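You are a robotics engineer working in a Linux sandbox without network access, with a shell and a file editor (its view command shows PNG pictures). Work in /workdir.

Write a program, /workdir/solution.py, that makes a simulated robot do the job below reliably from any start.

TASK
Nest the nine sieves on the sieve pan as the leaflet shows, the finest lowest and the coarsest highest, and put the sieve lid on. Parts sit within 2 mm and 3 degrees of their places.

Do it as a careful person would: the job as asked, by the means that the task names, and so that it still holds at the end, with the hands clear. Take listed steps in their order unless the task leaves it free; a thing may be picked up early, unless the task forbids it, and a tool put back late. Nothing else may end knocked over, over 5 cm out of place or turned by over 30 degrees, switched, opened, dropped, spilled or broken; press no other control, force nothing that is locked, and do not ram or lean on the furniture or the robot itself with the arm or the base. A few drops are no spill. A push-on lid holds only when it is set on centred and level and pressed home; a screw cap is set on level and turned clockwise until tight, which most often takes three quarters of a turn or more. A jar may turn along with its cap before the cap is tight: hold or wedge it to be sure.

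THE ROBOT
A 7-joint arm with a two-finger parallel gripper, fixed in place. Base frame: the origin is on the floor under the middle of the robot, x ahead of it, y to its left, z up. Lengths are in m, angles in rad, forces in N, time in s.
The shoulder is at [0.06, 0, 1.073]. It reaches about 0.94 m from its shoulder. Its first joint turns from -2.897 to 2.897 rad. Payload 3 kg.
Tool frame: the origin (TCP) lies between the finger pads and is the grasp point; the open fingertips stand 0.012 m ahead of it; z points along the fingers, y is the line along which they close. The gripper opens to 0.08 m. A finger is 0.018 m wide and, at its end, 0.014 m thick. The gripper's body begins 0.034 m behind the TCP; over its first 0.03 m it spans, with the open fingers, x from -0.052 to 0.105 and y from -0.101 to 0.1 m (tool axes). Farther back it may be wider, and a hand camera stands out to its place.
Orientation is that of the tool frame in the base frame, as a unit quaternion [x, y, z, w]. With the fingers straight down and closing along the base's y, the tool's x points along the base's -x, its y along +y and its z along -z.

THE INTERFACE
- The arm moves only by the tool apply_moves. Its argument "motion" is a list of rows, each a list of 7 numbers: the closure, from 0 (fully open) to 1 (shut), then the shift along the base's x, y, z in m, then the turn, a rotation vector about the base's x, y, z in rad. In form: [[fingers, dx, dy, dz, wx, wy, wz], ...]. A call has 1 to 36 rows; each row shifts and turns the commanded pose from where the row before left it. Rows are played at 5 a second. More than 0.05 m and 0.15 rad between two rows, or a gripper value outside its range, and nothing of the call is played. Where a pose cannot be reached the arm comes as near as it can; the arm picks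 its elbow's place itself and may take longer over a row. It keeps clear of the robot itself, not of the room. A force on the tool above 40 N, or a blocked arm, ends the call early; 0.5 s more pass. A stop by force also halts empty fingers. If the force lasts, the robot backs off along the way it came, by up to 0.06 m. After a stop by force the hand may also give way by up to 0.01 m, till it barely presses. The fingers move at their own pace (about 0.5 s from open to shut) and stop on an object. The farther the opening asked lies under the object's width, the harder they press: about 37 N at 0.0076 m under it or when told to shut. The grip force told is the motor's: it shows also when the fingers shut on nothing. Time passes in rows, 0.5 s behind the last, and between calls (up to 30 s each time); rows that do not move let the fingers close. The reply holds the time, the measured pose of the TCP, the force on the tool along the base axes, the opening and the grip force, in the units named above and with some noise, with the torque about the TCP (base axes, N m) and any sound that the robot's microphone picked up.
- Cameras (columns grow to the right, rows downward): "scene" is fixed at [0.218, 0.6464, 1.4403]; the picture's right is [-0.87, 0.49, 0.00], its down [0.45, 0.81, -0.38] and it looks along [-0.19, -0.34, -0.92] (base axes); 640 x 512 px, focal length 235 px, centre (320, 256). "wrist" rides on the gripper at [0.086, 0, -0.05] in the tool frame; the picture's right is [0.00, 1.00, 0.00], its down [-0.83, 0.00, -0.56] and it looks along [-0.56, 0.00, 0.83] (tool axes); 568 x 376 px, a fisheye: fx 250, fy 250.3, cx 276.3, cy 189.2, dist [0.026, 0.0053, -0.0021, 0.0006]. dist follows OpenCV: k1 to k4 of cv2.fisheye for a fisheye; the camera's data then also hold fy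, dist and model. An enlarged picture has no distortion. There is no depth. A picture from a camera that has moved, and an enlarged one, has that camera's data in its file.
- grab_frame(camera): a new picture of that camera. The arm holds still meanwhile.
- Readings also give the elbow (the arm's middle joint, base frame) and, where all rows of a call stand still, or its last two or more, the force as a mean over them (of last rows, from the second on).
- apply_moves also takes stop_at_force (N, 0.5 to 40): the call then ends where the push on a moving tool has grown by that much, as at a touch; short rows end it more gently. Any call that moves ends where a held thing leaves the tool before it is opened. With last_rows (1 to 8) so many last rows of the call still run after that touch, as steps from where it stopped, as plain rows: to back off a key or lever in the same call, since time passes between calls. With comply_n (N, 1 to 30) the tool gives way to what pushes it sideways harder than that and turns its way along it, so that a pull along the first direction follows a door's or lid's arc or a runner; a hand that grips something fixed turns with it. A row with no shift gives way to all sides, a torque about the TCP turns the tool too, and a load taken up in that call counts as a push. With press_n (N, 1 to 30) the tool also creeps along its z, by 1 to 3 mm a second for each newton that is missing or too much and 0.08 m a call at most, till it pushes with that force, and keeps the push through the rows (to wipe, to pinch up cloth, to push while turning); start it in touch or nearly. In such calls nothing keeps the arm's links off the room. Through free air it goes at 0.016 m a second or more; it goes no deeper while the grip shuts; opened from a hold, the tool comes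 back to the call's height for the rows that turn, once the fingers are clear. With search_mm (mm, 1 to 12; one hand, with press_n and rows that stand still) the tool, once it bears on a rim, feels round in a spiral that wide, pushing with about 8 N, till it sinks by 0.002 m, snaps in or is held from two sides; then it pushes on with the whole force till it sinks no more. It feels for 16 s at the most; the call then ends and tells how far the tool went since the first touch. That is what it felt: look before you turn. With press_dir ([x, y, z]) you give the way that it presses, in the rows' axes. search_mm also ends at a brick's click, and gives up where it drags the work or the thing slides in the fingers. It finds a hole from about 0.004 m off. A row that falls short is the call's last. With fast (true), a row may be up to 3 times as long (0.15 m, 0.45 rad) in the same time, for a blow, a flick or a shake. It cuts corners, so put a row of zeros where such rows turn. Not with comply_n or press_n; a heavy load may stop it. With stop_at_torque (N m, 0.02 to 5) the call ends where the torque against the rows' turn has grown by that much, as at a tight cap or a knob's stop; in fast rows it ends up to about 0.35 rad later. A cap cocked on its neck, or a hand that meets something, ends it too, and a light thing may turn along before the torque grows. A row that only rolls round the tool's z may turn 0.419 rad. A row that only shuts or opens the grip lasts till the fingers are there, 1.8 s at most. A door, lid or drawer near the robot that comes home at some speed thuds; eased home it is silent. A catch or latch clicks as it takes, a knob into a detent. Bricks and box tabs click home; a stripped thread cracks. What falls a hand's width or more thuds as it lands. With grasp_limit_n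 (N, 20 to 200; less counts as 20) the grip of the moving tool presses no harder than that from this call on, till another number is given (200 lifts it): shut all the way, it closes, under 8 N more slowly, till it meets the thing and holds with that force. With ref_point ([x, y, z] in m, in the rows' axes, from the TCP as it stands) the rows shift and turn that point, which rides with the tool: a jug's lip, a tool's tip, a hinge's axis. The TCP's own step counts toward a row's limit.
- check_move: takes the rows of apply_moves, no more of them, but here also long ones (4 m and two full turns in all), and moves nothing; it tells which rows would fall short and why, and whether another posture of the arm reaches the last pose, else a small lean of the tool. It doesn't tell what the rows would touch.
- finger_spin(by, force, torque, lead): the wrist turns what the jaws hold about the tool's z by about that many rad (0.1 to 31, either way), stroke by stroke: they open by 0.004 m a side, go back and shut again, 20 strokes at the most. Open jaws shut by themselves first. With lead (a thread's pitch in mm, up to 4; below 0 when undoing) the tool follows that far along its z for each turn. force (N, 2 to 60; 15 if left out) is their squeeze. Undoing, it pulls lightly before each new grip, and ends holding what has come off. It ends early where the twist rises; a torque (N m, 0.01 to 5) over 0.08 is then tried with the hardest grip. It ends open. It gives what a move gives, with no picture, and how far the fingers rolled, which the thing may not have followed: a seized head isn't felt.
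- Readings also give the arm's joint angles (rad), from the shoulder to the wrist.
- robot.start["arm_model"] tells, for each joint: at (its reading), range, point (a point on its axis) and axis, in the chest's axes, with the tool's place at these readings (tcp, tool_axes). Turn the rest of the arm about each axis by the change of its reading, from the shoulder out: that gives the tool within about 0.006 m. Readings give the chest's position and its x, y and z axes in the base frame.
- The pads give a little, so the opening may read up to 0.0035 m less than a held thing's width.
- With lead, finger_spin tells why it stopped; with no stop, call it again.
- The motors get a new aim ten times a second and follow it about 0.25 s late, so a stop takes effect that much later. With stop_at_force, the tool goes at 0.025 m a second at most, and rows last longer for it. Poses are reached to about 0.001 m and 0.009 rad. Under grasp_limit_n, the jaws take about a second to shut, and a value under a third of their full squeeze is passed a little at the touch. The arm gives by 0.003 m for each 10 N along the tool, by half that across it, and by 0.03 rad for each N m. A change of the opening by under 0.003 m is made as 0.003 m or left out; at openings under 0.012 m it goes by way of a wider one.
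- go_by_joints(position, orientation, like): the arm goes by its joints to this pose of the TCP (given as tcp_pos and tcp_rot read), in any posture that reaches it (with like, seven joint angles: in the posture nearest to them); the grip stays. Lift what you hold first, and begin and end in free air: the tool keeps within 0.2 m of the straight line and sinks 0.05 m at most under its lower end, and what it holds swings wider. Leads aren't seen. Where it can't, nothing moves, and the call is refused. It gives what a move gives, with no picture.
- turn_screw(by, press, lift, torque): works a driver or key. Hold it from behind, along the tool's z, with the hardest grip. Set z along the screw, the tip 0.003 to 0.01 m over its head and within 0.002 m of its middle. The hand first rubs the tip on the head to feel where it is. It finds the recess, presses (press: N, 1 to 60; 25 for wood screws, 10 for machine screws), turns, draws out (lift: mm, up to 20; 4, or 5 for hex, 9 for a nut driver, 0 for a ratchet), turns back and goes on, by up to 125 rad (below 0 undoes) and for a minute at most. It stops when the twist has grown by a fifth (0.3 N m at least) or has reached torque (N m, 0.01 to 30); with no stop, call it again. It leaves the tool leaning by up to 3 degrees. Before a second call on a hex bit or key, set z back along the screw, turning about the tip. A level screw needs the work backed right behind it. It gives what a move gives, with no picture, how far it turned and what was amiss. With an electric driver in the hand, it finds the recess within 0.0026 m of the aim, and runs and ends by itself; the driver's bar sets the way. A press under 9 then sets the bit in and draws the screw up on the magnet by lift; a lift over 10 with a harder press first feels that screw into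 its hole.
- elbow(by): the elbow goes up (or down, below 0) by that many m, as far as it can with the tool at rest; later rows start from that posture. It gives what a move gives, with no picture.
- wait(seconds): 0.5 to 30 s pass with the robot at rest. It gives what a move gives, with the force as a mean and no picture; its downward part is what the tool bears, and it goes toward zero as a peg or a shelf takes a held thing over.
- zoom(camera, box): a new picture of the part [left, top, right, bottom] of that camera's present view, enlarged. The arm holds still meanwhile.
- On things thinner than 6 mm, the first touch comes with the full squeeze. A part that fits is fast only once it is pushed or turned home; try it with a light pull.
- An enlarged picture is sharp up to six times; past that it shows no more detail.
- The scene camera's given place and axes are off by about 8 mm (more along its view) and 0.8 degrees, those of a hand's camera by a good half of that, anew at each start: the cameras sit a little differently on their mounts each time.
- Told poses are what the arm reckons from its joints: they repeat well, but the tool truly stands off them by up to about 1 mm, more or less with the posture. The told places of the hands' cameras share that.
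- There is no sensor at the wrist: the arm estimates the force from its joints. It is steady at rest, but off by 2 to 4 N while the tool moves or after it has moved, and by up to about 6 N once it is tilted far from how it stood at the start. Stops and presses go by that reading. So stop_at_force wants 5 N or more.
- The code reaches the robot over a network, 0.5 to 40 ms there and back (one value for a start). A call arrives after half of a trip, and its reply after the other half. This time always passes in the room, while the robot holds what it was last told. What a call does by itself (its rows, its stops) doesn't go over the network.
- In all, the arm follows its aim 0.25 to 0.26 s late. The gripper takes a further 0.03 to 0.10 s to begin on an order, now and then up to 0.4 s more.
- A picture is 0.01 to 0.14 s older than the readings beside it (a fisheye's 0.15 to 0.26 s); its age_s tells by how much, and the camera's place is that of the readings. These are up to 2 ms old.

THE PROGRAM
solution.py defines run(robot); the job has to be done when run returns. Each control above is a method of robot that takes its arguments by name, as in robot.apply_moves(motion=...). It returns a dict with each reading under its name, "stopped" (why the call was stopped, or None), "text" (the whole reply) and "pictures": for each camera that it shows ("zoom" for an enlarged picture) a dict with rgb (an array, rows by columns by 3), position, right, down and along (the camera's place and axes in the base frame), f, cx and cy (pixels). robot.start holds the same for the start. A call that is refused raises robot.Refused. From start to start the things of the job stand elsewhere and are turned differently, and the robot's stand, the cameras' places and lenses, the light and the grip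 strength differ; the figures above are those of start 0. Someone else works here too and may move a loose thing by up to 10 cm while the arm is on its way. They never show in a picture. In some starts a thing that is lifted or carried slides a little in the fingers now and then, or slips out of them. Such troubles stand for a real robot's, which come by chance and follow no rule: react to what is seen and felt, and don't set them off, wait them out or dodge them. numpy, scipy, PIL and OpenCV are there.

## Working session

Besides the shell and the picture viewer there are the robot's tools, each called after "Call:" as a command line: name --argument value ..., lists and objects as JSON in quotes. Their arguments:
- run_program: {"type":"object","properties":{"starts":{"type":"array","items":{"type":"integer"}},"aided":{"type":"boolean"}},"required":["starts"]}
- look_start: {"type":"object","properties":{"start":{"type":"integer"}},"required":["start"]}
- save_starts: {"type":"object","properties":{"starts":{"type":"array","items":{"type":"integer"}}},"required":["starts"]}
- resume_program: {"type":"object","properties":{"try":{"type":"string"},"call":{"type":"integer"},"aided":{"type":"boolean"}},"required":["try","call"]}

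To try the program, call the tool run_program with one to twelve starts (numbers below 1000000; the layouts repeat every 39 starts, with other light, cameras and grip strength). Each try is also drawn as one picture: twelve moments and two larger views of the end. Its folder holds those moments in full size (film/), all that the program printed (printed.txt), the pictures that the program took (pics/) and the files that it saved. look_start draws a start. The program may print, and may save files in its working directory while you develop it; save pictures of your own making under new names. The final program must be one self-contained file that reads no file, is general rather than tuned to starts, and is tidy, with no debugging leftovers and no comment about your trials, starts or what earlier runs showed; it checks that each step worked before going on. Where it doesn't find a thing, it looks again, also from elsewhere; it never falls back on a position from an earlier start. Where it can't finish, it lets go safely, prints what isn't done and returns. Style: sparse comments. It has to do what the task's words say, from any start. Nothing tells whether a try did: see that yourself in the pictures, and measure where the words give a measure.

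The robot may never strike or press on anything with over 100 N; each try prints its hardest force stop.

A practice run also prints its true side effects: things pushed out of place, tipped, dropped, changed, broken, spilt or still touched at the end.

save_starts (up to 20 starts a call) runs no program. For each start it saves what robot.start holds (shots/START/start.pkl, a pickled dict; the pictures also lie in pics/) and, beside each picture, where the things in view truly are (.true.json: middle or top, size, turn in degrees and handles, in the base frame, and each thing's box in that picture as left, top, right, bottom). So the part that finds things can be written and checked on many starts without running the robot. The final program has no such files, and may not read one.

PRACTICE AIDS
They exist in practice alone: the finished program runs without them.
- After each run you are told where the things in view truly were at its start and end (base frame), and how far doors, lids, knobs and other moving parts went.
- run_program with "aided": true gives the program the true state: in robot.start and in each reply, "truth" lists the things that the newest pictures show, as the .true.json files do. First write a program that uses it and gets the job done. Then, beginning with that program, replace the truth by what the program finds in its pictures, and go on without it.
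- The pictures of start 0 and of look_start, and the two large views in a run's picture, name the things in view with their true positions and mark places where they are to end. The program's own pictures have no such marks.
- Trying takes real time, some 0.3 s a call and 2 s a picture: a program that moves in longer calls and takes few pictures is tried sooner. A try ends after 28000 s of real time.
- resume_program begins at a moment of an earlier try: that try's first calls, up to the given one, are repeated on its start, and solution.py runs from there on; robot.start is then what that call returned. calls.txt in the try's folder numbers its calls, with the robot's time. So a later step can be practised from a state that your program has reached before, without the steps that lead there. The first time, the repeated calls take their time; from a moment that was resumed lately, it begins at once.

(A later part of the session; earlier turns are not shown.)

```bash
cd /workdir; cat src/p2_arm.py src/p3_room.py
```

```text
class Trouble(Exception):
    """A step did not work as planned."""


# A picture in which nothing can be fitted is a setback like any other.
MISHAPS = (Trouble, ValueError, IndexError, cv2.error)


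def tool_axes(yaw, tilt=0.0):
    """Fingers down and the camera looking towards `yaw`; a positive tilt swings the fingers that way too."""
    return turned(yaw * UP) @ turned([0.0, -tilt, 0.0]) @ np.diag([-1.0, 1.0, -1.0])


def yaw_of(axes):
    return bearing(axes[..., 1]) - np.pi / 2


def turn_between(axes, other):
    return Rotation.from_matrix(other @ np.swapaxes(axes, -1, -2)).as_rotvec()


class Arm:
    def __init__(self, robot):
        self.robot, self.reading = robot, robot.start
        self.model = {key: np.array(value) for key, value in robot.start["arm_model"].items()}
        self.chest = np.array(robot.start["chest position"])
        self.shoulder = self.chest + self.model["point"][1]
        self.opening = FULL_OPENING
        self.settled, self.gripping = True, False

    @property
    def position(self):
        return np.array(self.reading["tcp_pos"])

    @property
    def axes(self):
        return Rotation.from_quat(self.reading["tcp_rot"]).as_matrix()

    @property
    def joints(self):
        return np.array(self.reading["joint angles"])

    def forward(self, joints):
        """The tool's places and axes, and the joints' places and axes, for rows of joint angles."""
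        model, count = self.model, len(joints)
        turn, shift = np.tile(np.eye(3), (count, 1, 1)), np.tile(self.chest, (count, 1))
        places, ways = [], []
        for point, axis, angles in zip(model["point"], model["axis"], (joints - model["at"]).T):
            places.append(turn @ point + shift)
            ways.append(turn @ axis)
            turn = turn @ Rotation.from_rotvec(angles[:, None] * axis).as_matrix()
            shift = places[-1] - turn @ point
        return turn @ model["tcp"] + shift, turn @ model["tool_axes"].T, np.stack(places, 1), np.stack(ways, 1)

    def postures(self, positions, axes):
        """Elbow-up joint angles for the tool poses, and which of the poses are well within reach."""
        positions, axes = np.reshape(positions, (-1, 3)), np.reshape(axes, (-1, 3, 3))
        low, high = self.model["range"].T
        joints = np.tile([0.0, 0.4, 0.0, 1.9, 0.0, 0.8, 0.0], (len(positions), 1))
        joints[:, 0] = bearing(positions - self.shoulder)
        joints[:, 6] = wrap(joints[:, 0] - yaw_of(axes), (low[6] + high[6]) / 2 - np.pi)
        for _ in range(16):
            tool, frames, places, ways = self.forward(joints)
            miss = np.c_[positions - tool, 0.3 * turn_between(frames, axes)]
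            slopes = np.concatenate([np.cross(ways, tool[:, None] - places), 0.3 * ways], 2)
            slopes[:, 2] = 0
            steps = np.linalg.solve(slopes @ slopes.swapaxes(1, 2) + 1e-4 * np.eye(7), slopes @ miss[..., None])
            joints += np.clip(steps[..., 0], -0.4, 0.4)
        within = ((joints > low + 0.12) & (joints < high - 0.12)).all(1) & (joints[:, 3] > LEAST_BEND)
        return joints, within & (np.linalg.norm(miss, axis=1) < 0.5 * MM)

    def give(self):
        """The way that the tool yields to a push from below, per unit of rise."""
        tool, _, places, ways = self.forward(self.joints[None])
        levers = np.cross(ways[0, :4], tool - places[0, :4])
        way = UP + levers.T @ levers[:, 2]
        return way / way[2]

    def call(self, control, **arguments):
        try:
            self.reading = getattr(self.robot, control)(**arguments)
        except self.robot.Refused as refusal:
            raise Trouble(f"{control} was refused: {refusal}") from None
        self.settled = control == "wait"
        if self.gripping and self.reading["gripper_width"] < 0.8 * MM:
            self.gripping = False
            raise Trouble("the fingers have lost the part")
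        return self.reading["stopped"]

    def settle(self):
        if not self.settled:
            self.call("wait", seconds=0.5)

    def swing(self, joints):
        """Goes to that posture by the joints."""
        position, axes = (x[0] for x in self.forward(joints[None])[:2])
        stop = self.call("go_by_joints", position=position.tolist(), like=joints.tolist(),
                         orientation=Rotation.from_matrix(axes).as_quat().tolist())
        if stop:
            raise Trouble(f"the arm stopped on its way: {stop}")

    def glide(self, position, axes=None, step=0.02, **limits):
        """Goes to that pose in a straight line and returns why it stopped early, if it did."""
        way = np.r_[position - self.position, np.zeros(3) if axes is None else turn_between(self.axes, axes)]
        count = int(np.clip(np.ceil(max(np.linalg.norm(way[:3]) / step, np.linalg.norm(way[3:]) / 0.1)), 1, 36))
        return self.call("apply_moves", motion=[[self.closure, *(way / count).tolist()]] * count, **limits)

    @property
    def closure(self):
        return 1 - self.opening / FULL_OPENING

    def set_fingers(self, opening):
        self.opening, self.gripping = opening, False
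        self.call("apply_moves", motion=[[self.closure, *[0.0] * 6]] * 2)

    def grip(self):
        self.set_fingers(0.0)
        if self.reading["gripper_width"] < 0.8 * MM:
            raise Trouble("the fingers shut on nothing")
        self.gripping = True


class Camera:
    """The wrist camera."""

    def __init__(self, arm):
        self.arm, self.mount = arm, np.zeros(6)
        self.first = View(arm.robot.start["pictures"]["wrist"])
        self.offset = (self.first.told_place - arm.position) @ arm.axes
        self.turn = arm.axes.T @ self.first.told_axes

    def expected(self, position, axes):
        """The view that the camera would have at that pose of the tool, without a new picture."""
        view = copy.copy(self.first)
        view.mount, view.told_place, view.told_axes = self.mount, position + axes @ self.offset, axes @ self.turn
        view.covers = hand_covers(position, axes, self.arm.reading["gripper_width"])
        return view

    def take(self, points=None):
        """A picture from where the arm stands, enlarged round the points if any are given."""
        arm = self.arm
        arm.settle()
        expected = self.expected(arm.position, arm.axes)
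        if points is None:
            picture = arm.robot.grab_frame(camera="wrist")["pictures"]["wrist"]
        else:
            pixels = expected.project(points)
            middle, half = (pixels.min(0) + pixels.max(0)) / 2, max(np.ptp(pixels, axis=0).max() / 2, 30)
            box = np.clip([middle - half, middle + half], 0, expected.size)
            if np.ptp(box, axis=0).min() < 20:
                raise Trouble("the camera does not face the part")
            picture = arm.robot.zoom(camera="wrist", box=box.astype(int).ravel().tolist())["pictures"]["zoom"]
        view = View(picture, self.mount)
        # The camera is fixed to the hand, so its place is reckoned from the tool's.
        view.told_place, view.covers = arm.position + view.told_axes @ self.turn.T @ self.offset, expected.covers
        return view


def hand_covers(position, axes, opening):
    """Discs that stand for what the fingers and the gripper's body hide from the camera."""
    discs = [((0, y, -34), 35) for y in range(-90, 91, 15)]
    for z, outwards, radius in FINGER:
        discs += [((x, side * (opening / MM / 2 + outwards + 1), z), radius - 1) for side in (-1, 1) for x in (-3, 3)]
    return [(position + axes @ middle * MM, radius * MM) for middle, radius in discs]


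def hand_points():
    """Points on the outside of the gripper's body, the camera and the wrist, in the tool frame."""
    points = [90 * heading(np.linspace(0, 2 * np.pi, 24, endpoint=False)) - 125 * UP]
    for back, front, half_width in ((-32, 32, 102), (-52, 115, 26)):
        for z, spacing in ((-34, 16), (-90, 50)):
            xs, ys = (np.linspace(a, b, round((b - a) / spacing) + 1) for a, b in ((back, front), (-half_width, half_width)))
            points.append(np.stack(np.meshgrid(xs, ys, [z]), -1).reshape(-1, 3))
    return np.vstack(points) * MM


def gap_to_columns(points, columns):
    """Distances from the points to the nearest upright cylinder of the parts' radius, given by its top."""
    apart = points[..., None, :] - np.reshape([*columns, [9.0, 9.0, 0.0]], (-1, 3))
    return np.hypot(np.maximum(span(apart) - RADIUS, 0), np.maximum(apart[..., 2], 0)).min(-1)


class Room:
    """What stands where, and how near the arm comes to it."""

    def __init__(self, arm):
        self.arm, self.hand = arm, hand_points()
        self.bench = BENCH_GUESS
        self.stack, self.loose = [], {}
        self.fixtures = cKDTree([[9.0, 9.0, 0.0]])

    def set_fixtures(self, points):
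        """Takes the points that belong to no part as the tops of things that reach down to the bench."""
        for part in [*self.stack, *self.loose.values()]:
            points = points[(span(points - part.crown) > RADIUS + 12 * MM) | (points[:, 2] > part.crown[2] + 0.045)]
        cells = np.unique(np.round(points[span(points - self.arm.shoulder) > 0.25] / (8 * MM)), axis=0) * 8 * MM
        if len(cells):
            cells = cells[cKDTree(cells).query_ball_point(cells, 0.03, return_length=True) >= 12]
        columns = [cells[cells[:, 2] - drop > self.bench] - drop * UP for drop in np.arange(0, 0.5, 8 * MM)]
        self.fixtures = cKDTree(np.unique(np.round(np.vstack([*columns, [[9.0, 9.0, 0.0]]]), 4), axis=0))

    def move_stack(self, shift):
        for part in self.stack:
            part.top = part.top + shift

    def raised(self, part):
        """Whether the part rests on something other than the bench."""
        return part.top[2] > self.bench + HEIGHT[part.kind] + 5 * MM

    def columns(self, but=None):
        return [part.crown for part in [*self.stack[-1:], *self.loose.values()] if part.name != but]

    def gap(self, points, columns, reach=ROOMY):
        near = self.fixtures.query(points, distance_upper_bound=reach)[0]
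        return np.minimum(near, gap_to_columns(points, columns))

    def clearance(self, joints, opening, columns, finger_columns=None, load=None, floor=0.0):
        """For each posture, the least gap between the arm, with any load, and the things round it."""
        tool, axes, places, ways = self.arm.forward(joints)

        def in_room(points):
            return tool[:, None] + points @ axes.swapaxes(1, 2)

        hand = in_room(self.hand if load is None else np.r_[self.hand, load])
        gaps = [self.gap(hand, columns), hand[..., 2] - self.bench - floor]
        fingers = in_room(np.array([[0, side * (opening + 2 * out * MM) / 2, z * MM] for z, out, _ in FINGER for side in (-1, 1)]))
        thickness = np.repeat([radius - 6 for *_, radius in FINGER], 2) * MM
        gaps.append(self.gap(fingers, columns if finger_columns is None else finger_columns, 2 * ROOMY) - thickness)
        elbow, wrist, across = places[:, 3], places[:, 5], ways[:, 5]
        links = [tool - 0.2 * axes[..., 2], wrist + 0.05 * across, wrist - 0.05 * across]
        links = np.stack(links + [wrist + share * (elbow - wrist) for share in np.linspace(0, 1, 8)], 1)
        gaps.append(self.gap(links, columns, ROOMY + 0.07) - 0.07)
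        return np.minimum(np.concatenate(gaps, 1).min(1), ROOMY)

    def route(self, goal, load=None):
        """The postures to pass on the way to the goal: the lowest way that is clear."""
        arm = self.arm
        ends = np.array([arm.joints, goal])
        places, axes, _, _ = arm.forward(ends)
        ways = [[goal]]
        for height in np.arange(places[:, 2].min() + 0.03, self.bench + 0.5, 0.03):
            over = [self.posture_over(place, frame, height) for place, frame in zip(places, axes)]
            needed = [via for via, place in zip(over, places) if height > place[2] + 0.01]
            ways += [[via, goal] for via in needed] + [[*needed, goal]] * (len(needed) == 2)
        clearance = partial(self.clearance, opening=arm.reading["gripper_width"], columns=self.columns(), load=load, floor=LOW_THINGS)
        wanted = min(20 * MM, *clearance(ends)) - 3 * MM
        best = -1.0, None
        for way in ways:
            stops = [arm.joints, *way]
            path = np.vstack([np.linspace(a, b, int(abs(b - a).max() / 0.04) + 3) for a, b in zip(stops, stops[1:])])
            gaps = clearance(path)
            away = np.minimum(*(abs(path - end).max(1) for end in ends)) > 0.15
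            if gaps.min() >= wanted and (gaps[away] >= 17 * MM).all():
                return way
            best = max(best, (gaps.min(), way), key=lambda entry: entry[0])
        if best[0] < min(wanted, TIGHT / 2):
            raise Trouble("there is no clear way for the arm")
        return best[1]

    def posture_over(self, place, axes, height):
        """A posture at that height over the tool's pose, else an upright one as near to it as the arm reaches."""
        back = np.r_[0, 0:0.3:0.02][:, None] * heading(bearing(self.arm.shoulder - place))
        frames = [axes] + [tool_axes(yaw_of(axes))] * (len(back) - 1)
        joints, reached = self.arm.postures([*place[:2], height] + back, frames)
        return joints[reached.argmax()]
```

```bash
cd /workdir; cat src/p1_vision.py
```

```text
"""Nests nine test sieves on their pan, finest first and labels in line, and puts the lid on."""
import copy
from contextlib import suppress
from functools import partial

import cv2
import numpy as np
from scipy import ndimage
from scipy.cluster.hierarchy import fclusterdata
from scipy.optimize import least_squares, linear_sum_assignment
from scipy.spatial import Delaunay, cKDTree
from scipy.spatial.transform import Rotation

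MM = 0.001
UP = np.array([0.0, 0.0, 1.0])
CELL = 2 * MM

# Band colours in the leaflet's order, finest mesh first, as shares of the bench's brightness.
BANDS = {
    "black": (0.29, 0.29, 0.29),
    "pink": (0.87, 0.56, 0.67),
    "purple": (0.43, 0.32, 0.56),
    "blue": (0.32, 0.40, 0.64),
    "teal": (0.31, 0.58, 0.59),
    "green": (0.32, 0.52, 0.34),
    "yellow": (0.84, 0.76, 0.28),
    "orange": (0.86, 0.47, 0.28),
    "red": (0.74, 0.31, 0.31),
}
METAL = (0.65, 0.65, 0.65)
ORDER = ["pan", *BANDS, "lid"]

# Outlines of the parts as rings: radius, depth under the top and the outline's distance from the ring
# (mm), the arc that shows, whether it borders on paint, which way its background lies, and its weight.
OUTLINES = {
    "sieve": [
        (39.8, 3.5, 0.0, "facing", True, -1, 1.0),
        (39.3, 1.5, 1.5, "flanks", True, -1, 1.0),
        (39.8, 23.0, 0.0, "near", True, 1, 1.0),
        *[(39.85, depth, 0.0, "sides", True, 1, 1.5) for depth in (13.0, 15.0, 17.0, 19.0, 21.0)],
        (39.3, 1.5, 1.5, "far", False, 1, 0.6),
    ],
    "upturned": [
        (39.8, 10.0, 0.0, "facing", True, -1, 1.0),
        (39.8, 29.5, 0.0, "near", True, 1, 1.0),
        *[(39.85, depth, 0.0, "sides", True, 1, 1.5) for depth in (19.0, 21.0, 23.0, 25.0, 27.0)],
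        (35.0, 0.0, 0.0, "near", False, -1, 1.0),
    ],
    "pan": [(39.4, 1.2, 1.4, "far", False, 1, 1.0), (39.4, 1.2, -1.4, "near", False, -1, 1.0)],
    "lid": [
        (39.9, 0.0, 0.0, "near", False, -1, 1.0),
        (39.95, 0.7, 0.5, "far", False, 1, 1.0),
        (10.9, -9.4, 0.0, "near", True, 1, 0.7),
        (9.8, -17.0, 1.2, "far", True, 1, 0.3),
        *[(10.95, depth, 0.0, "sides", True, 1, 1.0) for depth in (-11.0, -13.0, -15.0)],
    ],
}
HEIGHT = {"sieve": 33 * MM, "upturned": 33 * MM, "pan": 30 * MM, "lid": 10 * MM}
BAND_DEPTH = {"sieve": 13.25 * MM, "upturned": 19.75 * MM}  # of the paint's middle under the top
RADIUS = 40.6 * MM
SKIRT = 7 * MM  # how deep a part sinks into the one below
PLAY = 0.6 * MM  # how far off centre it can sit there
PITCH = HEIGHT["sieve"] - SKIRT
KNOB_HEIGHT = 19 * MM
BENCH_GUESS = 0.74

READABLE = 0.17  # least cosine between a wall's normal and the line of sight

FULL_OPENING = 80 * MM
GRIP_DEPTH = 5.5 * MM  # of the tool point under a sieve's rim
OPENING = {"pan": 24 * MM, "sieve": 24 * MM, "upturned": FULL_OPENING, "lid": 44 * MM}
RIM_OPENING = 64.5 * MM  # puts both fingertips over a rim
FINGERTIP = 12.5 * MM  # ahead of the tool point at that opening
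TOUCH_HEIGHT = 15.9 * MM  # of the tool point over the bench when the shut fingers rest in the pan
PRESSES = {"sieve": (14.0, 18.0, 24.0), "lid": (27.0, 32.0, 32.0)}
YAWS = np.radians(np.arange(0, 360, 10))
QUARTERS = np.radians([0, 90, 180, 270])
# Places to survey the bench from: back from its middle and to the side (m), the tool's turn and tilt (rad).
STATIONS = [(0.12, 0.17, -0.75, -0.2), (0.05, 0.0, 0.0, 0.2), (0.12, -0.17, 0.75, -0.2)]
SPREADS = (1.0, 1.5, 0.7)
TURN_TILTS = np.radians([28, -62])  # of the tool as it takes an upturned sieve, and as it lays it on its side
HOVER = 50 * MM
ROOMY, TIGHT = 25 * MM, 7 * MM  # gaps to other things: as good as any, and the least that will do
LOW_THINGS = 28 * MM  # height up to which things on the bench may go unnoticed
LEAST_BEND = 0.72  # of the elbow, rad
# Slices of a finger: place along the tool, the middle's distance from the pad's face, radius (mm).
FINGER = [(11, 7, 9), (6, 7, 9.5), (1, 7.5, 10), (-4, 8, 10), (-9, 9, 10.5), (-14, 11, 11), (-19, 14, 12), (-24, 17, 13),
          (-29, 19, 14)]


def wrap(angle, low=-np.pi):
    return (angle - low) % (2 * np.pi) + low


def heading(angle):
    return np.stack([np.cos(angle), np.sin(angle), np.zeros_like(angle, dtype=float)], -1)


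def bearing(vector):
    return np.arctan2(vector[..., 1], vector[..., 0])


def span(vector):
    return np.hypot(vector[..., 0], vector[..., 1])


def unit(vector):
    return vector / np.linalg.norm(vector, axis=-1, keepdims=True)


def turned(rotation_vector):
    return cv2.Rodrigues(np.asarray(rotation_vector, float))[0]


def lean_of(axis):
    """The level rotation vector that tips the vertical to that axis."""
    return np.cross(UP, axis)[:2] / np.sinc(np.arctan2(span(axis), axis[2]) / np.pi)


def kind_of(name):
    return "sieve" if name in BANDS else name


def title(name):
    return f"the {name} sieve" if name in BANDS else f"the {name}"


class View:
    """A picture with its camera. `mount` is the shared correction of the camera's told place and axes."""

    def __init__(self, picture, mount=None):
        self.picture = picture
        self.mount = np.zeros(6) if mount is None else mount
        self.size = np.array(picture["rgb"].shape[1::-1])
        self.told_place = np.array(picture["position"], float)
        u, _, v = np.linalg.svd(np.column_stack([picture[k] for k in ("right", "down", "along")]))
        self.told_axes = u @ v
        self.fisheye = picture.get("model") == "fisheye"
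        self.focus = np.array([picture["f"], picture.get("fy", picture["f"])])
        self.middle = np.array([picture["cx"], picture["cy"]]) - 0.5
        self.covers = []

    @property
    def rgb(self):
        return self.picture["rgb"].astype(np.float32)

    @property
    def place(self):
        return self.told_place + self.told_axes @ self.mount[:3]

    @property
    def axes(self):
        return self.told_axes @ turned(self.mount[3:])

    def bent(self, angle):
        return angle * np.polyval([*self.picture["dist"][::-1], 1.0], angle * angle)

    def project(self, points):
        local = (points - self.place) @ self.axes
        if self.fisheye:
            off = span(local) + 1e-12
            scale = self.bent(np.arctan2(off, local[..., 2])) / off
        else:
            scale = 1 / np.maximum(local[..., 2], 1e-4)
        return self.middle + self.focus * local[..., :2] * scale[..., None]

    def shows(self, pixels):
        inside = ((pixels > 1) & (pixels < self.size - 2)).all(-1)
        return inside & (span(pixels - self.middle) < 1.08 * self.focus[0]) if self.fisheye else inside

    def sample(self, image, pixels):
        return cv2.remap(image, pixels.astype(np.float32), None, cv2.INTER_LINEAR, borderMode=cv2.BORDER_REPLICATE)

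    def colours(self, points):
        return self.sample(self.rgb, self.project(points))

    def pixels_per_metre(self, point):
        ray = point - self.place
        return self.focus[0] / (np.linalg.norm(ray) if self.fisheye else ray @ self.axes[:, 2])


class Part:
    """A part's pose: the middle of its top (of the lid: of its disc), its lean and the bearing of a label."""

    def __init__(self, name, top):
        self.name, self.kind = name, kind_of(name)
        self.top, self.lean, self.label = np.array(top, float), np.zeros(2), None

    @property
    def axes(self):
        return turned([*self.lean, 0.0])

    @property
    def middle(self):
        return self.top - HEIGHT[self.kind] / 2 * self.axes[:, 2]

    @property
    def crown(self):
        """The top of an upright column that holds the part."""
        return np.r_[self.middle[:2], self.hull()[:, 2].max() + (self.kind == "lid") * KNOB_HEIGHT]

    @property
    def on_side(self):
        return span(self.lean) > 1.0

    def but(self, **changes):
        part = copy.copy(self)
        vars(part).update(changes)
        return part

    def level_at(self, top):
        return self.but(top=np.array(top, float), lean=np.zeros(2))

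    def other_way_up(self):
        """The sieve as it would lie with its paint in the same place."""
        kind = "upturned" if self.kind == "sieve" else "sieve"
        return self.but(kind=kind, top=self.top + (BAND_DEPTH[kind] - BAND_DEPTH[self.kind]) * self.axes[:, 2], label=None)

    def moved(self, turn, shift):
        part = self.but(top=turn @ self.top + shift, lean=lean_of(turn @ self.axes[:, 2]))
        if self.label is not None:
            part.label = bearing(part.axes.T @ turn @ self.axes @ heading(self.label))
        return part

    def hull(self, margin=0.0):
        """Points round the part's top and foot."""
        ring = heading(np.linspace(0, 2 * np.pi, 16, endpoint=False)) * (RADIUS + margin)
        return self.top + np.r_[ring + margin / 2 * UP, ring - (HEIGHT[self.kind] + margin / 2) * UP] @ self.axes.T

    def covers(self):
        """Discs that stand for what the part hides."""
        flange = HEIGHT[self.kind] - SKIRT
        discs = [(1.5 * MM, 41.2 * MM), (flange / 2, 40.5 * MM), (flange, 41.2 * MM), (HEIGHT[self.kind], 38.5 * MM)]
        return [(self.top - depth * self.axes[:, 2], radius) for depth, radius in discs]


def paint_weights(name):
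    """Colour weights under which the part's paint stands out from metal and bench."""
    if name in ("black", "lid", "pan"):
        return np.full(3, -1 / 3)
    return unit(np.array(BANDS[name]) - np.mean(BANDS[name]))


class Outline:
    """Points along a part's outline in one view, and the edges found near them."""

    def __init__(self, view, part, covers=(), count=72):
        self.view, self.part = view, part
        towards = (view.place - part.top) @ part.axes
        angles = (np.arange(count) + 0.5) * 2 * np.pi / count - np.pi
        rows = []
        for radius, depth, offset, arc, painted, background, weight in OUTLINES[part.kind]:
            # The rim's bead hides the top of the paint, except where the wall faces the camera.
            tangent, bare = np.arccos(np.minimum((radius * MM + np.array([0, 0.64]) * towards[2]) / max(span(towards), MM), 1))
            low, high = {"near": (0, tangent), "facing": (0, bare), "flanks": (bare, tangent - 0.3),
                         "far": (tangent, np.pi), "sides": (0, 0)}[arc]
            shown = [-tangent, tangent] if arc == "sides" and tangent else angles[(abs(angles) > low) & (abs(angles) < high)]
            rows += [(bearing(towards) + a, radius * MM, depth * MM, offset * MM, painted, background, weight) for a in shown]
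        self.rows = np.reshape(rows, (-1, 7))
        points, _ = self.model(part.top, part.lean)
        clear = view.shows(view.project(points))
        clear &= (self.rows[:, 2] < 4 * MM) | ~hidden(view, points, [(part.top - 1.5 * MM * UP, 41.1 * MM)])
        self.rows = self.rows[clear & ~hidden(view, points, [*covers, *view.covers])]

    def model(self, top, lean):
        angle, radius, depth, offset = self.rows[:, :4].T[:, :, None]
        axes = turned([*lean, 0.0])
        points = top + (heading(angle[:, 0]) * radius - UP * depth) @ axes.T
        normals = unit(np.cross(heading(angle[:, 0] + np.pi / 2) @ axes.T, self.view.place - points))
        return points + normals * offset, normals * self.rows[:, 5:6]

    def contrast(self, shifts, gap):
        """How well the outline agrees with the picture, from 0 to 1, for each shift of the part."""
        view, painted = self.view, self.rows[:, 4] > 0
        points, normals = self.model(self.part.top, self.part.lean)
        scale = view.pixels_per_metre(self.part.top)
        gap = max(gap, 1 / scale)
        image = cv2.GaussianBlur(view.rgb, (0, 0), 0.5 * gap * scale)
        inner, outer = (view.sample(image, view.project(points + shifts[:, None] + way * gap * normals)) for way in (-1, 1))
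        step = np.where(painted, (inner - outer) @ paint_weights(self.part.name), abs((inner - outer).mean(-1)))
        return step / (abs(step) + 20) @ self.rows[:, 6] / max(self.rows[:, 6].sum(), 1)

    def find_edges(self, reach):
        view, painted = self.view, self.rows[:, 4:5] > 0
        points, normals = self.model(self.part.top, self.part.lean)
        step = 0.5 / view.pixels_per_metre(self.part.top)
        count = int(max(reach / step, 2.5)) + 6
        offsets = np.arange(count, -count - 1, -1) * step
        along = heading(self.rows[:, 0] + np.pi / 2)
        lines = points[:, None] + normals[:, None] * offsets[:, None]
        colours = view.colours(np.vstack([lines + k * 0.6 * MM * along[:, None] for k in (-1, 0, 1)]))
        colours = colours.reshape(3, *lines.shape).mean(0)
        slope = ndimage.gaussian_filter1d(colours, 1.5, axis=1, order=1)[:, 4:-4]
        slope = np.where(painted, slope @ paint_weights(self.part.name), abs(slope.mean(-1)))
        before, here, after = slope[:, :-2], slope[:, 1:-1], slope[:, 2:]
        # Highlights run beside the edges of bare metal, so there the first edge after the background counts.
        least = np.maximum(here.max(1, keepdims=True) * np.where(painted, 0.99, 0.25), 1.0)
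        peaks = (here >= before) & (here > after) & (here >= least)
        at = np.arange(len(peaks)), peaks.argmax(1)
        fraction = 0.5 * (before[at] - after[at]) / np.minimum(before[at] - 2 * here[at] + after[at], -1e-6)
        found = points + normals * (offsets[5:-5][at[1]] - np.clip(fraction, -1, 1) * step)[:, None]
        self.rays = unit(found - view.place) @ view.axes
        self.weights = self.rows[:, 6] * peaks.any(1) * abs(here[at]) / (abs(here[at]) + 2)
        self.tolerance = 0.08 * MM + 0.4 * step

    def errors(self, top, lean):
        """The edges' distances from the outline at that pose, in units of their usual scatter."""
        points, normals = self.model(top, lean)
        sight = points - self.view.place
        seen = self.rays @ self.view.axes.T * np.linalg.norm(sight, axis=1, keepdims=True)
        return ((seen - sight) * normals).sum(1) / self.tolerance

    def support(self):
        agrees = (self.weights > 0) & (abs(self.errors(self.part.top, self.part.lean)) < 2.5)
        return self.rows[agrees, 6].sum() / max(self.rows[:, 6].sum(), 10)


def hidden(view, points, discs):
    """Which points lie behind any of the level discs (middle, radius)."""
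    result = np.zeros(points.shape[:-1], bool)
    for middle, radius in discs:
        share = (middle[2] - points[..., 2]) / (view.place[2] - points[..., 2])
        result |= (share > 0) & (span(points + share[..., None] * (view.place - points) - middle) < radius)
    return result


def grid(reach, step):
    ticks = np.arange(-reach, reach + step / 2, step) if reach else np.zeros(1)
    return np.stack(np.meshgrid(ticks, ticks, [0.0]), -1).reshape(-1, 3)


def align(view, part, reach, rise=0.0, covers=()):
    """Shifts the part to where its outline suits the view best; `rise` is the range along the line of sight."""
    while True:
        step = max(reach / 6, 0.4 * MM)
        sight = view.place - part.top
        lifts = np.linspace(-rise, rise, 7 if rise else 1)[:, None] * sight / sight[2]
        shifts = (grid(reach, step) + lifts[:, None]).reshape(-1, 3)
        outline = Outline(view, part, covers, 48)
        if len(outline.rows) < 15:
            return 0.0
        score = outline.contrast(shifts, 0.7 * step)
        part.top = part.top + shifts[score.argmax()]
        if step <= 0.4 * MM:
            return score.max()
        reach, rise = 1.6 * step, rise * 0.6


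def robust(errors, weights):
    return np.sign(errors) * np.sqrt(np.log1p(errors * errors)) * weights


def fit(views, part, height_spread, lean_spread=1e-4, covers=()):
    """Fits the part's pose to the edges in the views and returns the share of its outline that agrees."""
    expected = np.r_[part.top[2], part.lean]
    for reach in (1.2 * MM, 0.8 * MM, 0.5 * MM):
        outlines = [Outline(view, part, covers) for view in views]
        if not any(len(o.rows) for o in outlines):
            return 0.0
        outlines = [o for o in outlines if len(o.rows)]
        for o in outlines:
            o.find_edges(reach)

        def errors(change):
            top, lean = part.top + change[:3] * MM, part.lean + change[3:] / 40
            drift = (np.r_[top[2], lean] - expected) / [height_spread, lean_spread, lean_spread]
            return np.concatenate([drift, 0.05 * change, *[robust(o.errors(top, lean), o.weights) for o in outlines]])

        change = least_squares(errors, np.zeros(5), xtol=1e-3, max_nfev=25).x
        part.top, part.lean = part.top + change[:3] * MM, part.lean + change[3:] / 40
    return np.mean([o.support() for o in outlines])


def fit_level(view, part, reach, height_spread, covers=()):
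    """Fits a level part near where it is thought to be. Highlights can mislead, so a poor fit gets fresh starts."""
    align(view, part, reach, height_spread * (height_spread > 1 * MM), covers)
    start, most = part.top, 0.0
    for shift in [np.zeros(3), *1.2 * MM * heading(QUARTERS)]:
        trial = part.but(top=start + shift)
        support = fit([view], trial, height_spread, covers=covers)
        if support > most + 0.05:
            part.top, most = trial.top, support
        if most > 0.8:
            break
    return most


def locate(view, part, reach, tip=0.0):
    """Fits the part's pose near where it is thought to be, else tipped by up to `tip`; returns the fit's support."""
    best, most = part, 0.0
    for size in np.r_[0.0, np.arange(0.1, tip, 0.12)]:
        trials = [part.but(lean=part.lean + size * heading(way)[:2]) for way in np.arange(8 if size else 1) * np.pi / 4]
        spread = reach + (8 * MM if size else 0.0)
        trial = trials[np.argmax([align(view, trial, spread, 0.7 * spread) for trial in trials])]
        for _ in range(2 if size else 1):
            support = fit([view], trial, 3 * MM, 0.05)
        if support > most + (0.08 if size else 0.0):
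            best, most = trial, support
        if most > 0.7:
            break
    part.top, part.lean = best.top, best.lean
    return most


def refind(view, part, reach, bench, bench_spread):
    """A loose part's likeliest pose and that fit's support: flat on the bench, else tipped or the other way up."""
    best = part.level_at([*part.top[:2], bench + HEIGHT[part.kind]])
    most = fit_level(view, best, reach, bench_spread) * (not other_colour(view, best))
    trials = [part.but(), part.other_way_up()] if part.name in BANDS else [part.but()]
    for trial in trials if most < 0.85 and part.kind != "pan" else []:
        support = locate(view, trial, reach, 0.5) * (not other_colour(view, trial))
        if support > most + 0.08:
            best, most = trial, support
    return best, most
```

```bash
cd /workdir; cat src/p1b_sight.py; cat src/dev_rec.py | head -120
```

```text
def from_above(view, middle, reach, height):
    """The picture as a map of the level plane at that height: colours, which cells show, and their places."""
    places = grid(reach, CELL).reshape(2 * round(reach / CELL) + 1, -1, 3) + [middle[0], middle[1], height]
    pixels = view.project(places)
    shown = view.shows(pixels) & ((places - view.place) @ view.axes[:, 2] > 0)
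    coarse = hidden(view, places[::4, ::4], view.covers).astype(np.uint8)
    shown &= cv2.resize(coarse, shown.shape[::-1], interpolation=cv2.INTER_NEAREST) == 0
    return view.sample(view.rgb, pixels), shown, places


def rim_scores(view, middle, reach, height):
    """A map of how much each place looks like the middle of a level circle of the parts' size."""
    colours, shown, places = from_above(view, middle, reach, height)
    colours = cv2.GaussianBlur(colours, (0, 0), 0.7)
    slope = (cv2.Sobel(colours, -1, 1, 0) + 1j * cv2.Sobel(colours, -1, 0, 1)) / 8
    way = ndimage.gaussian_filter((slope * slope).mean(2), 0.6)
    way *= shown / (ndimage.gaussian_filter((abs(slope) ** 2).mean(2), 0.6) + 9)
    around = grid(24 * CELL, CELL).reshape(49, 49, 3)
    ring = np.exp(-0.5 * ((span(around) - 39.5 * MM) / (1.3 * MM)) ** 2)
    ring = ring / ring.sum() * np.exp(2j * bearing(around))
    return sum(cv2.filter2D(side(way).astype(np.float32), -1, side(ring).astype(np.float32)) for side in (np.real, np.imag)), places


def find_rims(views, middle, reach, heights, least):
    """Middles of the circles that the views show at any of the heights, the clearest first."""
    layers = [[rim_scores(view, middle, reach, height) for view in views] for height in heights]
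    scores = np.array([np.mean([score for score, _ in layer], 0) for layer in layers])
    best = scores.max(0)
    peaks = (scores == cv2.dilate(best, np.ones((45, 45), np.uint8))) & (scores > least)
    return np.array([layer[0][1] for layer in layers])[peaks][np.argsort(-scores[peaks])]


def at_height(view, point, height):
    """The point on the same line of sight at that height."""
    return view.place + (point - view.place) * (height - view.place[2]) / (point[..., 2:] - view.place[2])


def recognise(view, point, bench):
    """The lid or the open rim that an enlarged view shows round that point, if any."""
    parts = [Part(name, at_height(view, point, bench + HEIGHT[name])) for name in ("pan", "lid")]
    rim, lid = (align(view, part, 7 * MM, 15 * MM) for part in parts)
    if len(Outline(view, parts[0]).rows) < 45 or max(rim, lid) < 0.55:
        return None
    return parts[int(lid > 0.6)]


def calibrate(mount, sightings, bench, bench_spread):
    """Corrects the camera's mount from (view, part) pairs of parts on the bench, and returns the bench's height."""
    views, parts = zip(*sightings)
    _, first, owners = np.unique([part.name for part in parts], return_index=True, return_inverse=True)
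    told_places, told_axes = np.array([v.told_place for v in views]), np.array([v.told_axes for v in views])
    stations = fclusterdata(told_places, 5 * MM, "distance") - 1
    seen = np.array([(part.top - view.place) @ view.axes for view, part in sightings])
    distances = np.linalg.norm(seen, axis=1, keepdims=True)
    rays = seen / distances
    close = (distances[:, 0] < 0.25) & [part.kind == "sieve" for part in parts]
    uprights = np.array([part.axes[:, 2] @ view.axes for view, part in sightings])[close]
    along = (0.3 * MM + 0.004 * distances) * [[1 if part.kind == "sieve" else 4] for part in parts]
    tops = np.array([[*parts[i].top[:2], bench + HEIGHT[parts[i].kind]] for i in first])[owners]
    guess = np.r_[mount / MM, np.zeros(1 + 2 * len(first) + 6 * (stations.max() + 1))]

    def errors(x):
        shifts, slips = x[7:7 + 2 * len(first)].reshape(-1, 2), x[7 + 2 * len(first):].reshape(-1, 6)
        sight = tops + np.c_[shifts[owners], np.full(len(parts), x[6])] * MM - told_places
        sight = sight + slips[stations, :3] * MM + np.cross(slips[stations, 3:] * MM, sight)
        miss = (np.einsum("ni,nij->nj", sight, told_axes) - x[:3] * MM) @ turned(x[3:6] * MM) - seen
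        depth = (miss * rays).sum(1, keepdims=True)
        miss = np.c_[(miss - depth * rays) / (0.3 * MM), depth / along]
        leans = np.einsum("nij,nj->ni", told_axes[close], uprights @ turned(x[3:6] * MM).T)[:, :2] / 0.002
        return np.r_[robust(np.r_[miss.ravel(), leans.ravel()], 1.4), (slips / [1, 1, 1, 2, 2, 2]).ravel(), x[:3] / 7, x[3:6] / 10, x[6] * MM / bench_spread]

    x = least_squares(errors, guess, xtol=1e-4).x
    mount[:] = x[:6] * MM
    return bench + x[6] * MM


def tall_points(views, middle, bench):
    """Points of things that stand higher than the sieves, by the parallax between views from one height."""
    maps = [from_above(view, middle, 0.9, bench + 0.1) for view in views]
    smooth = [cv2.GaussianBlur(colours, (0, 0), 0.7) for colours, _, _ in maps]
    details = [colours - cv2.GaussianBlur(colours, (0, 0), 4) for colours in smooth]
    parallaxes, costs = np.arange(-0.74, 1.8, 0.02), []
    for parallax in parallaxes:
        cost = 0
        for view, detail in zip(views[1:], details[1:]):
            x, y, _ = (view.place - views[0].place) * parallax / CELL
            moved = cv2.warpAffine(detail, np.float32([[1, 0, x], [0, 1, y]]), detail.shape[:2])
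            cost = cost + cv2.transform(cv2.absdiff(moved, details[0]), np.ones((1, 3)))
        costs.append(cv2.convertScaleAbs(cv2.blur(cost, (7, 7))[::2, ::2], alpha=2))
    best, least, rival = np.argmin(costs, 0), np.min(costs, 0), np.full(costs[0].shape, 255)
    for index, cost in enumerate(costs):
        rival = np.where(abs(best - index) > 4, np.minimum(rival, cost), rival)
    share = parallaxes[best] / (1 + parallaxes[best])
    shown, places = (layer[::2, ::2] for layer in maps[0][1:])
    points = places + (views[0].place - places) * share[..., None]
    sure = (rival > 1.35 * least + 12) & (points[..., 2] > bench + 0.05) & ndimage.binary_erosion(shown, iterations=2)
    patches, _ = ndimage.label(sure)
    return points[sure & (np.bincount(patches.ravel())[patches] >= 7)]


def unroll(view, part, depths, covers=()):
    """The side of the part that faces the camera: bearings a degree apart, colours, and which columns show."""
    towards = view.place - part.top
    angles = np.radians(np.round(np.degrees(bearing(towards))) + np.arange(-80, 81))
    outwards = heading(angles) @ part.axes.T
    points = part.top + 39.8 * MM * outwards - np.reshape(depths, (-1, 1, 1)) * MM * part.axes[:, 2]
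    pixels, facing = view.project(points), (unit(view.place - points[-1]) * outwards).sum(1)
    shown = (view.shows(pixels) & ~hidden(view, points, [*covers, *view.covers])).all(0)
    return angles, view.sample(view.rgb, pixels), facing * shown


def side_colour(view, part):
    """The colour of the part's side as a share of the bench's, and how well the view shows it."""
    _, colours, facing = unroll(view, part, BAND_DEPTH.get(part.kind, BAND_DEPTH["sieve"]) / MM + np.arange(-6, 7, 2))
    around = part.top - HEIGHT["sieve"] * UP + heading(np.linspace(0, 2 * np.pi, 90)) * [[[0.055]], [[0.065]]]
    pixels = view.project(around)
    bench = view.sample(view.rgb, pixels)[view.shows(pixels) & ~hidden(view, around, [*part.covers(), *view.covers])]
    if (facing > 0.1).sum() < 40 or len(bench) < 10:
        return np.zeros(3), 0.0
    bench = bench[bench.sum(1) >= np.median(bench.sum(1))].mean(0)
    side = colours[:, facing > max(0.1, 0.4 * facing.max())].reshape(-1, 3) / bench
    return np.median(side[side.min(1) <= np.median(side.min(1))], 0), facing.max()


def colour_mismatch(colour, name):
    seen, expected = np.log(colour + 0.1), np.log(np.add(BANDS.get(name, METAL), 0.1))
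    tint, expected_tint = seen - seen.mean(-1, keepdims=True), expected - expected.mean()
    strength = np.clip(tint @ expected_tint / max(expected_tint @ expected_tint, 1e-6), 0.6, 1.6)
    shade = np.log((colour.mean(-1) + 0.1) / np.exp(expected).mean())
    return np.hypot(np.linalg.norm(tint - strength[..., None] * expected_tint, axis=-1), 0.3 * shade)


def other_colour(view, part, margin=0.12):
    """Whether a sieve's side shows a colour that is not its own, or None if it shows too little."""
    colour, shown = side_colour(view, part)
    if part.name not in BANDS or shown < 0.2:
        return None
    return bool(colour_mismatch(colour, part.name) > margin + min(0.14, *[colour_mismatch(colour, name) for name in ORDER]))


def read_label(view, part, covers=()):
    """The bearing of a label on the part's side and how well the view shows it, or (None, 0)."""
    if part.kind not in ("sieve", "pan"):
        return None, 0.0
    angles, colours, facing = unroll(view, part, [6, 20.3, *np.arange(9, 17.5, 0.5)], covers)
    white, readable = colours.min(2), facing > READABLE
    ground = np.minimum(white[0], white[1])
    if part.kind == "pan":
        # The pan's label hardly differs from the metal, so there its lettering counts.
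        mark = ndimage.grey_closing(1 - np.sort(white[2:], 0)[2] / np.maximum(ground, 1), 11)
        paper, half, step = mark, 19.5, 0.0
    else:
        inside, brightness = (np.sort(shade[2:], 0)[-3] for shade in (white, colours.max(2)))
        mark = (inside - ground) / (brightness + 5)
        paper, half, step = np.log(inside + 5), 21.0, 0.3
    runs, _ = ndimage.label(readable & (mark > 0.14))
    sizes = np.bincount(runs[runs > 0], minlength=2)
    run = np.flatnonzero(runs == max(sizes.argmax(), 1))
    if len(run) < 9 or np.median(mark[run]) < 0.2:
        return None, 0.0
    level = np.median(mark[run]) / 2
    strong = run[mark[run] > level]
    ends = []
    for end, way in ((strong[0], -1), (strong[-1], 1)):
        while 2 < end < len(mark) - 3 and readable[end + way] and mark[end + way] > level:
            end += way
        # A label ends sharply, unlike a sheen on the paint.
        if 2 < end < len(mark) - 3 and readable[end + 2 * way] and paper[end - way] - paper[end + 2 * way] > step:
            edge = end + way * (mark[end] - level) / (mark[end] - mark[end + way])
            ends.append((edge - way * half, facing[end]))
    if not ends or len(strong) > 2 * half + 5 or abs(ends[0][0] - ends[-1][0]) > 5:
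        return None, 0.0
    middles, weights = np.transpose(ends)
    return angles[0] + np.radians(np.average(middles, weights=weights**2)), weights.sum() / 2


def name_sightings(sightings, names):
    """Tells by their colours which of the named parts the sighted rims are, and fits each in its view."""
    if len(sightings) < 2:
        return []
    owners = fclusterdata([part.top[:2] for _, part in sightings], 0.04, "distance", method="average")
    groups = [[sighting for sighting, owner in zip(sightings, owners) if owner == index] for index in set(owners)]
    costs = np.ones((len(groups), len(names)))
    for cost, group in zip(costs, groups):
        lids = sum(part.kind == "lid" for _, part in group)
        colours, weights = zip(*[side_colour(view, part) for view, part in group])
        for column, name in enumerate(names):
            if name == "lid" and 2 * lids >= len(group):
                cost[column] = 0.1 / lids
            elif name != "lid" and 2 * lids < len(group) and any(weights):
                cost[column] = colour_mismatch(np.average(colours, 0, np.square(weights)), name) + 0.06 / len(group)
    named = []
    for row, column in zip(*linear_sum_assignment(np.minimum(costs, 0.3))):
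        for view, rim in groups[row] if costs[row, column] < 0.3 else []:
            part = Part(names[column], rim.top)
            align(view, part, 3 * MM, 12 * MM)
            if fit([view], part, 15 * MM) > 0.5:
                named.append((view, part))
    return named


def merge_sightings(named, bench):
    """The parts that stand on the bench, by name."""
    parts = {}
    for name in ORDER:
        height = bench + HEIGHT[kind_of(name)]
        group = [(view, part) for view, part in named if part.name == name and abs(part.top[2] - height) < 15 * MM]
        if group:
            parts[name] = Part(name, np.median([at_height(view, part.top, height) for view, part in group], 0))
            label, quality = max((read_label(view, part) for view, part in group), key=lambda reading: reading[1])
            parts[name].label = label if quality > 0.15 else None
    return parts


class Paint:
    """Where a view shows a sieve's colour, as a map of the bench."""

    def __init__(self, view, name, middle, bench):
        colours, shown, places = from_above(view, middle, 0.7, bench)
        colours /= np.median(colours[shown & (span(places - middle) < 0.25)], 0)
        mismatch = colour_mismatch(colours, name)
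        painted = shown & (mismatch < 0.25)
        painted[painted] = mismatch[painted] <= np.min([colour_mismatch(colours[painted], other) for other in ORDER], 0)
        self.view, self.corner, self.places = view, places[0, 0].copy(), places[painted]
        self.map = cv2.GaussianBlur(painted.astype(np.float32), (0, 0), 0.7)

    def agreement(self, middles, axes):
        """For bands with these middles and axes, how much of them shows the colour while their borders do not."""
        across = unit(np.cross(axes, self.view.place - middles))
        angles = np.radians(np.arange(-75, 76, 15))[:, None]
        outwards = np.cross(across, axes)[:, None] * np.cos(angles) + across[:, None] * np.sin(angles)
        ring = middles[:, None] + 39.8 * MM * outwards
        facing = np.maximum((unit(self.view.place - ring) * outwards).sum(-1), 0)
        places = [at_height(self.view, ring + offset * MM * axes[:, None], self.corner[2]) for offset in (-16, -7, 0, 7, 16)]
        rows = np.array([self.view.sample(self.map, (row - self.corner)[..., :2] / CELL) for row in places])
        return ((rows[1:-1].mean(0) * (1 - rows[::4].max(0)) - 0.2) * facing).mean(1)


def find_band(views, name, middle, floors):
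    """A sieve that lies any way on one of the floors, by a random search for its band of paint, and how well it suits."""
    paints, dice = [Paint(view, name, middle, floors[0]) for view in views], np.random.default_rng(0)
    poses, count = np.zeros((0, 6)), 10000
    for paint in [paint for paint in paints if len(paint.places)]:
        tips = dice.choice([0.0, 0.4, 0.8, np.pi / 2], (count, 1))
        axes = heading(dice.uniform(0, 2 * np.pi, count)) * np.sin(tips) + UP * np.cos(tips)
        heights = dice.choice(floors, (count, 1)) + RADIUS * np.sin(tips) + HEIGHT["sieve"] / 2 * np.cos(tips)
        middles = at_height(paint.view, dice.choice(paint.places, count), heights)
        middles -= RADIUS * unit(np.cross(np.cross(axes, unit(paint.view.place - middles) + dice.normal(0, 0.3, (count, 3))), axes))
        poses = np.r_[poses, np.c_[middles, RADIUS * axes]]
    if not len(poses):
        return None, 0.0
    for spread in np.geomspace(8 * MM, 0.7 * MM, 12):
        scores = np.mean([paint.agreement(poses[:, :3], unit(poses[:, 3:])) for paint in paints], 0)
        best = poses[np.argsort(-scores)[:100]]
        poses = np.r_[best, best.repeat(20, 0) + dice.normal(0, spread, (2000, 6))]
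    axis = unit(best[0, 3:]) * np.sign(best[0, 5])
    log("  band", name, "score %.2f" % scores.max(), best[0, :3] / MM, axis)  #DBG
    return Part(name, best[0, :3] + BAND_DEPTH["sieve"] * axis).but(lean=lean_of(axis)), scores.max()


def find_askew(guesses, others, bench):
    """The likeliest part near any of the (view, part) guesses that is none of the others, or None."""
    best, most = None, 0.6
    for view, guess in guesses:
        part, support = refind(view, guess, 12 * MM, bench, 1 * MM)
        known = part.kind == "lid" or other_colour(view, part, 0.06) is False
        apart = min(np.linalg.norm(part.middle - other.middle) for other in others)
        if support > 0.45: log("  odd rim", part.name, guess.top / MM, part.kind, "sup %.2f" % support, part.top / MM, np.degrees(part.lean), "known", known, "apart %.0f" % (apart / MM))  #DBG
        if support > most and known and apart > 12 * MM:
            best, most = part, support
        if most > 0.85:
            break
    return best


import pickle as _pickle, time as _time, os as _os
np.set_printoptions(precision=2, suppress=True, linewidth=170)


def _load_calls(run):
    out = []
    with open(f"/workdir/runs/{run}/calls.pkl", "rb") as f:
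        while True:
            try:
                out.append(_pickle.load(f))
            except EOFError:
                return out


def _decoded(r):
    if r.get("pictures"):
        r = {**r, "pictures": {k: {**p, "rgb": cv2.imdecode(p["rgb"], 1)} for k, p in r["pictures"].items()}}
    return r


class EndOfReplay(BaseException):
    pass


class Recorder:
    def __init__(self, robot, past=(), record=True):
        self.robot, self.past = robot, past
        self.start = _decoded(past[0][2]) if past else robot.start
        self.Refused = robot.Refused if robot else ValueError
        self.file = open("calls.pkl", "wb") if record else None
        self.truth = {t["name"]: t for t in self.start.get("truth") or []}
        self.count = 0
        self.note("start", {}, self.start)

    def note(self, name, kw, reply):
        if not self.file:
            return
        r = dict(reply)
        if r.get("pictures"):
            r["pictures"] = {k: {**p, "rgb": cv2.imencode(".png", np.ascontiguousarray(p["rgb"]))[1]} for k, p in r["pictures"].items()}
        _pickle.dump((name, kw, r), self.file)
        self.file.flush()

    def __getattr__(self, name):
        def call(**kw):
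            self.count += 1
            try:
                if self.count < len(self.past):
                    was, _, reply = self.past[self.count]
                    if was != name:
                        raise EndOfReplay(f"call {self.count}: {name} instead of {was}")
                    if "refused" in reply:
                        raise self.Refused(reply["refused"])
                    reply = _decoded(reply)
                elif self.robot is None:
                    raise EndOfReplay("end")
                else:
                    reply = getattr(self.robot, name)(**kw)
            except self.Refused as e:
                self.note(name, kw, {"refused": str(e)})
                raise
            self.note(name, kw, reply)
            self.truth.update({t["name"]: t for t in reply.get("truth") or []})
            return reply
        return call


_log = None


def log(*a):
    global _log
    _log = _log or open("log.txt", "w")
    print(*a, file=_log, flush=True)


_robot = None


def dev_wrap(robot):
    global _robot
    if isinstance(robot, Recorder):
        _robot = robot
    elif robot.start["time_s"] > 1:
        run, count = open("/workdir/tmp/resume.txt").read().split()
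        _robot = Recorder(robot, _load_calls(run)[:int(count) + 1])
    else:
        _robot = Recorder(robot)
    return _robot


def true_of(part):
    return _robot.truth.get("sieve " + part.name if part.kind != "sieve" else part.name + " sieve")


def dev_truth(part, label):
    t = true_of(part)
    if not t or "foot_top_z" not in t:
        return ""
    s = "| true %.0f-%.0f tilt %s err %s" % (*np.multiply(t["foot_top_z"], 1000), t["tilt"], ((part.top[:2] - t["centre"][:2]) * 1000).round(1))
    return s + (" lab %.1f" % np.degrees(half_turns(label - np.radians(t["yaw"] - 90))) if label is not None else "")


def dev_verdict(job):
    T = [true_of(p) for p in job.room.stack]
    if all(T):
        c = np.array([t["centre"] for t in T]) * 1000
        log("VERDICT xy", (c[1:, :2] - c[0, :2]).round().astype(int).tolist(), "dz", [round(t["foot_top_z"][0] * 1000) - 737 - 26 * k for k, t in enumerate(T) if k], "tilt", [t["tilt"] for t in T], "yaw", [round(np.degrees(half_turns(np.radians(t["yaw"] - T[0]["yaw"])))) for t in T[1:-1]])
    log("OWN xy", [((p.top - job.room.stack[0].top)[:2] / MM).round(1).tolist() for p in job.room.stack[1:]])


def dev_drift(top, foot):
    a, b = true_of(top), true_of(foot)
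    return "TRUE %s" % (np.subtract(a["centre"], b["centre"])[:2] * 1000).round() if a and b else ""
```

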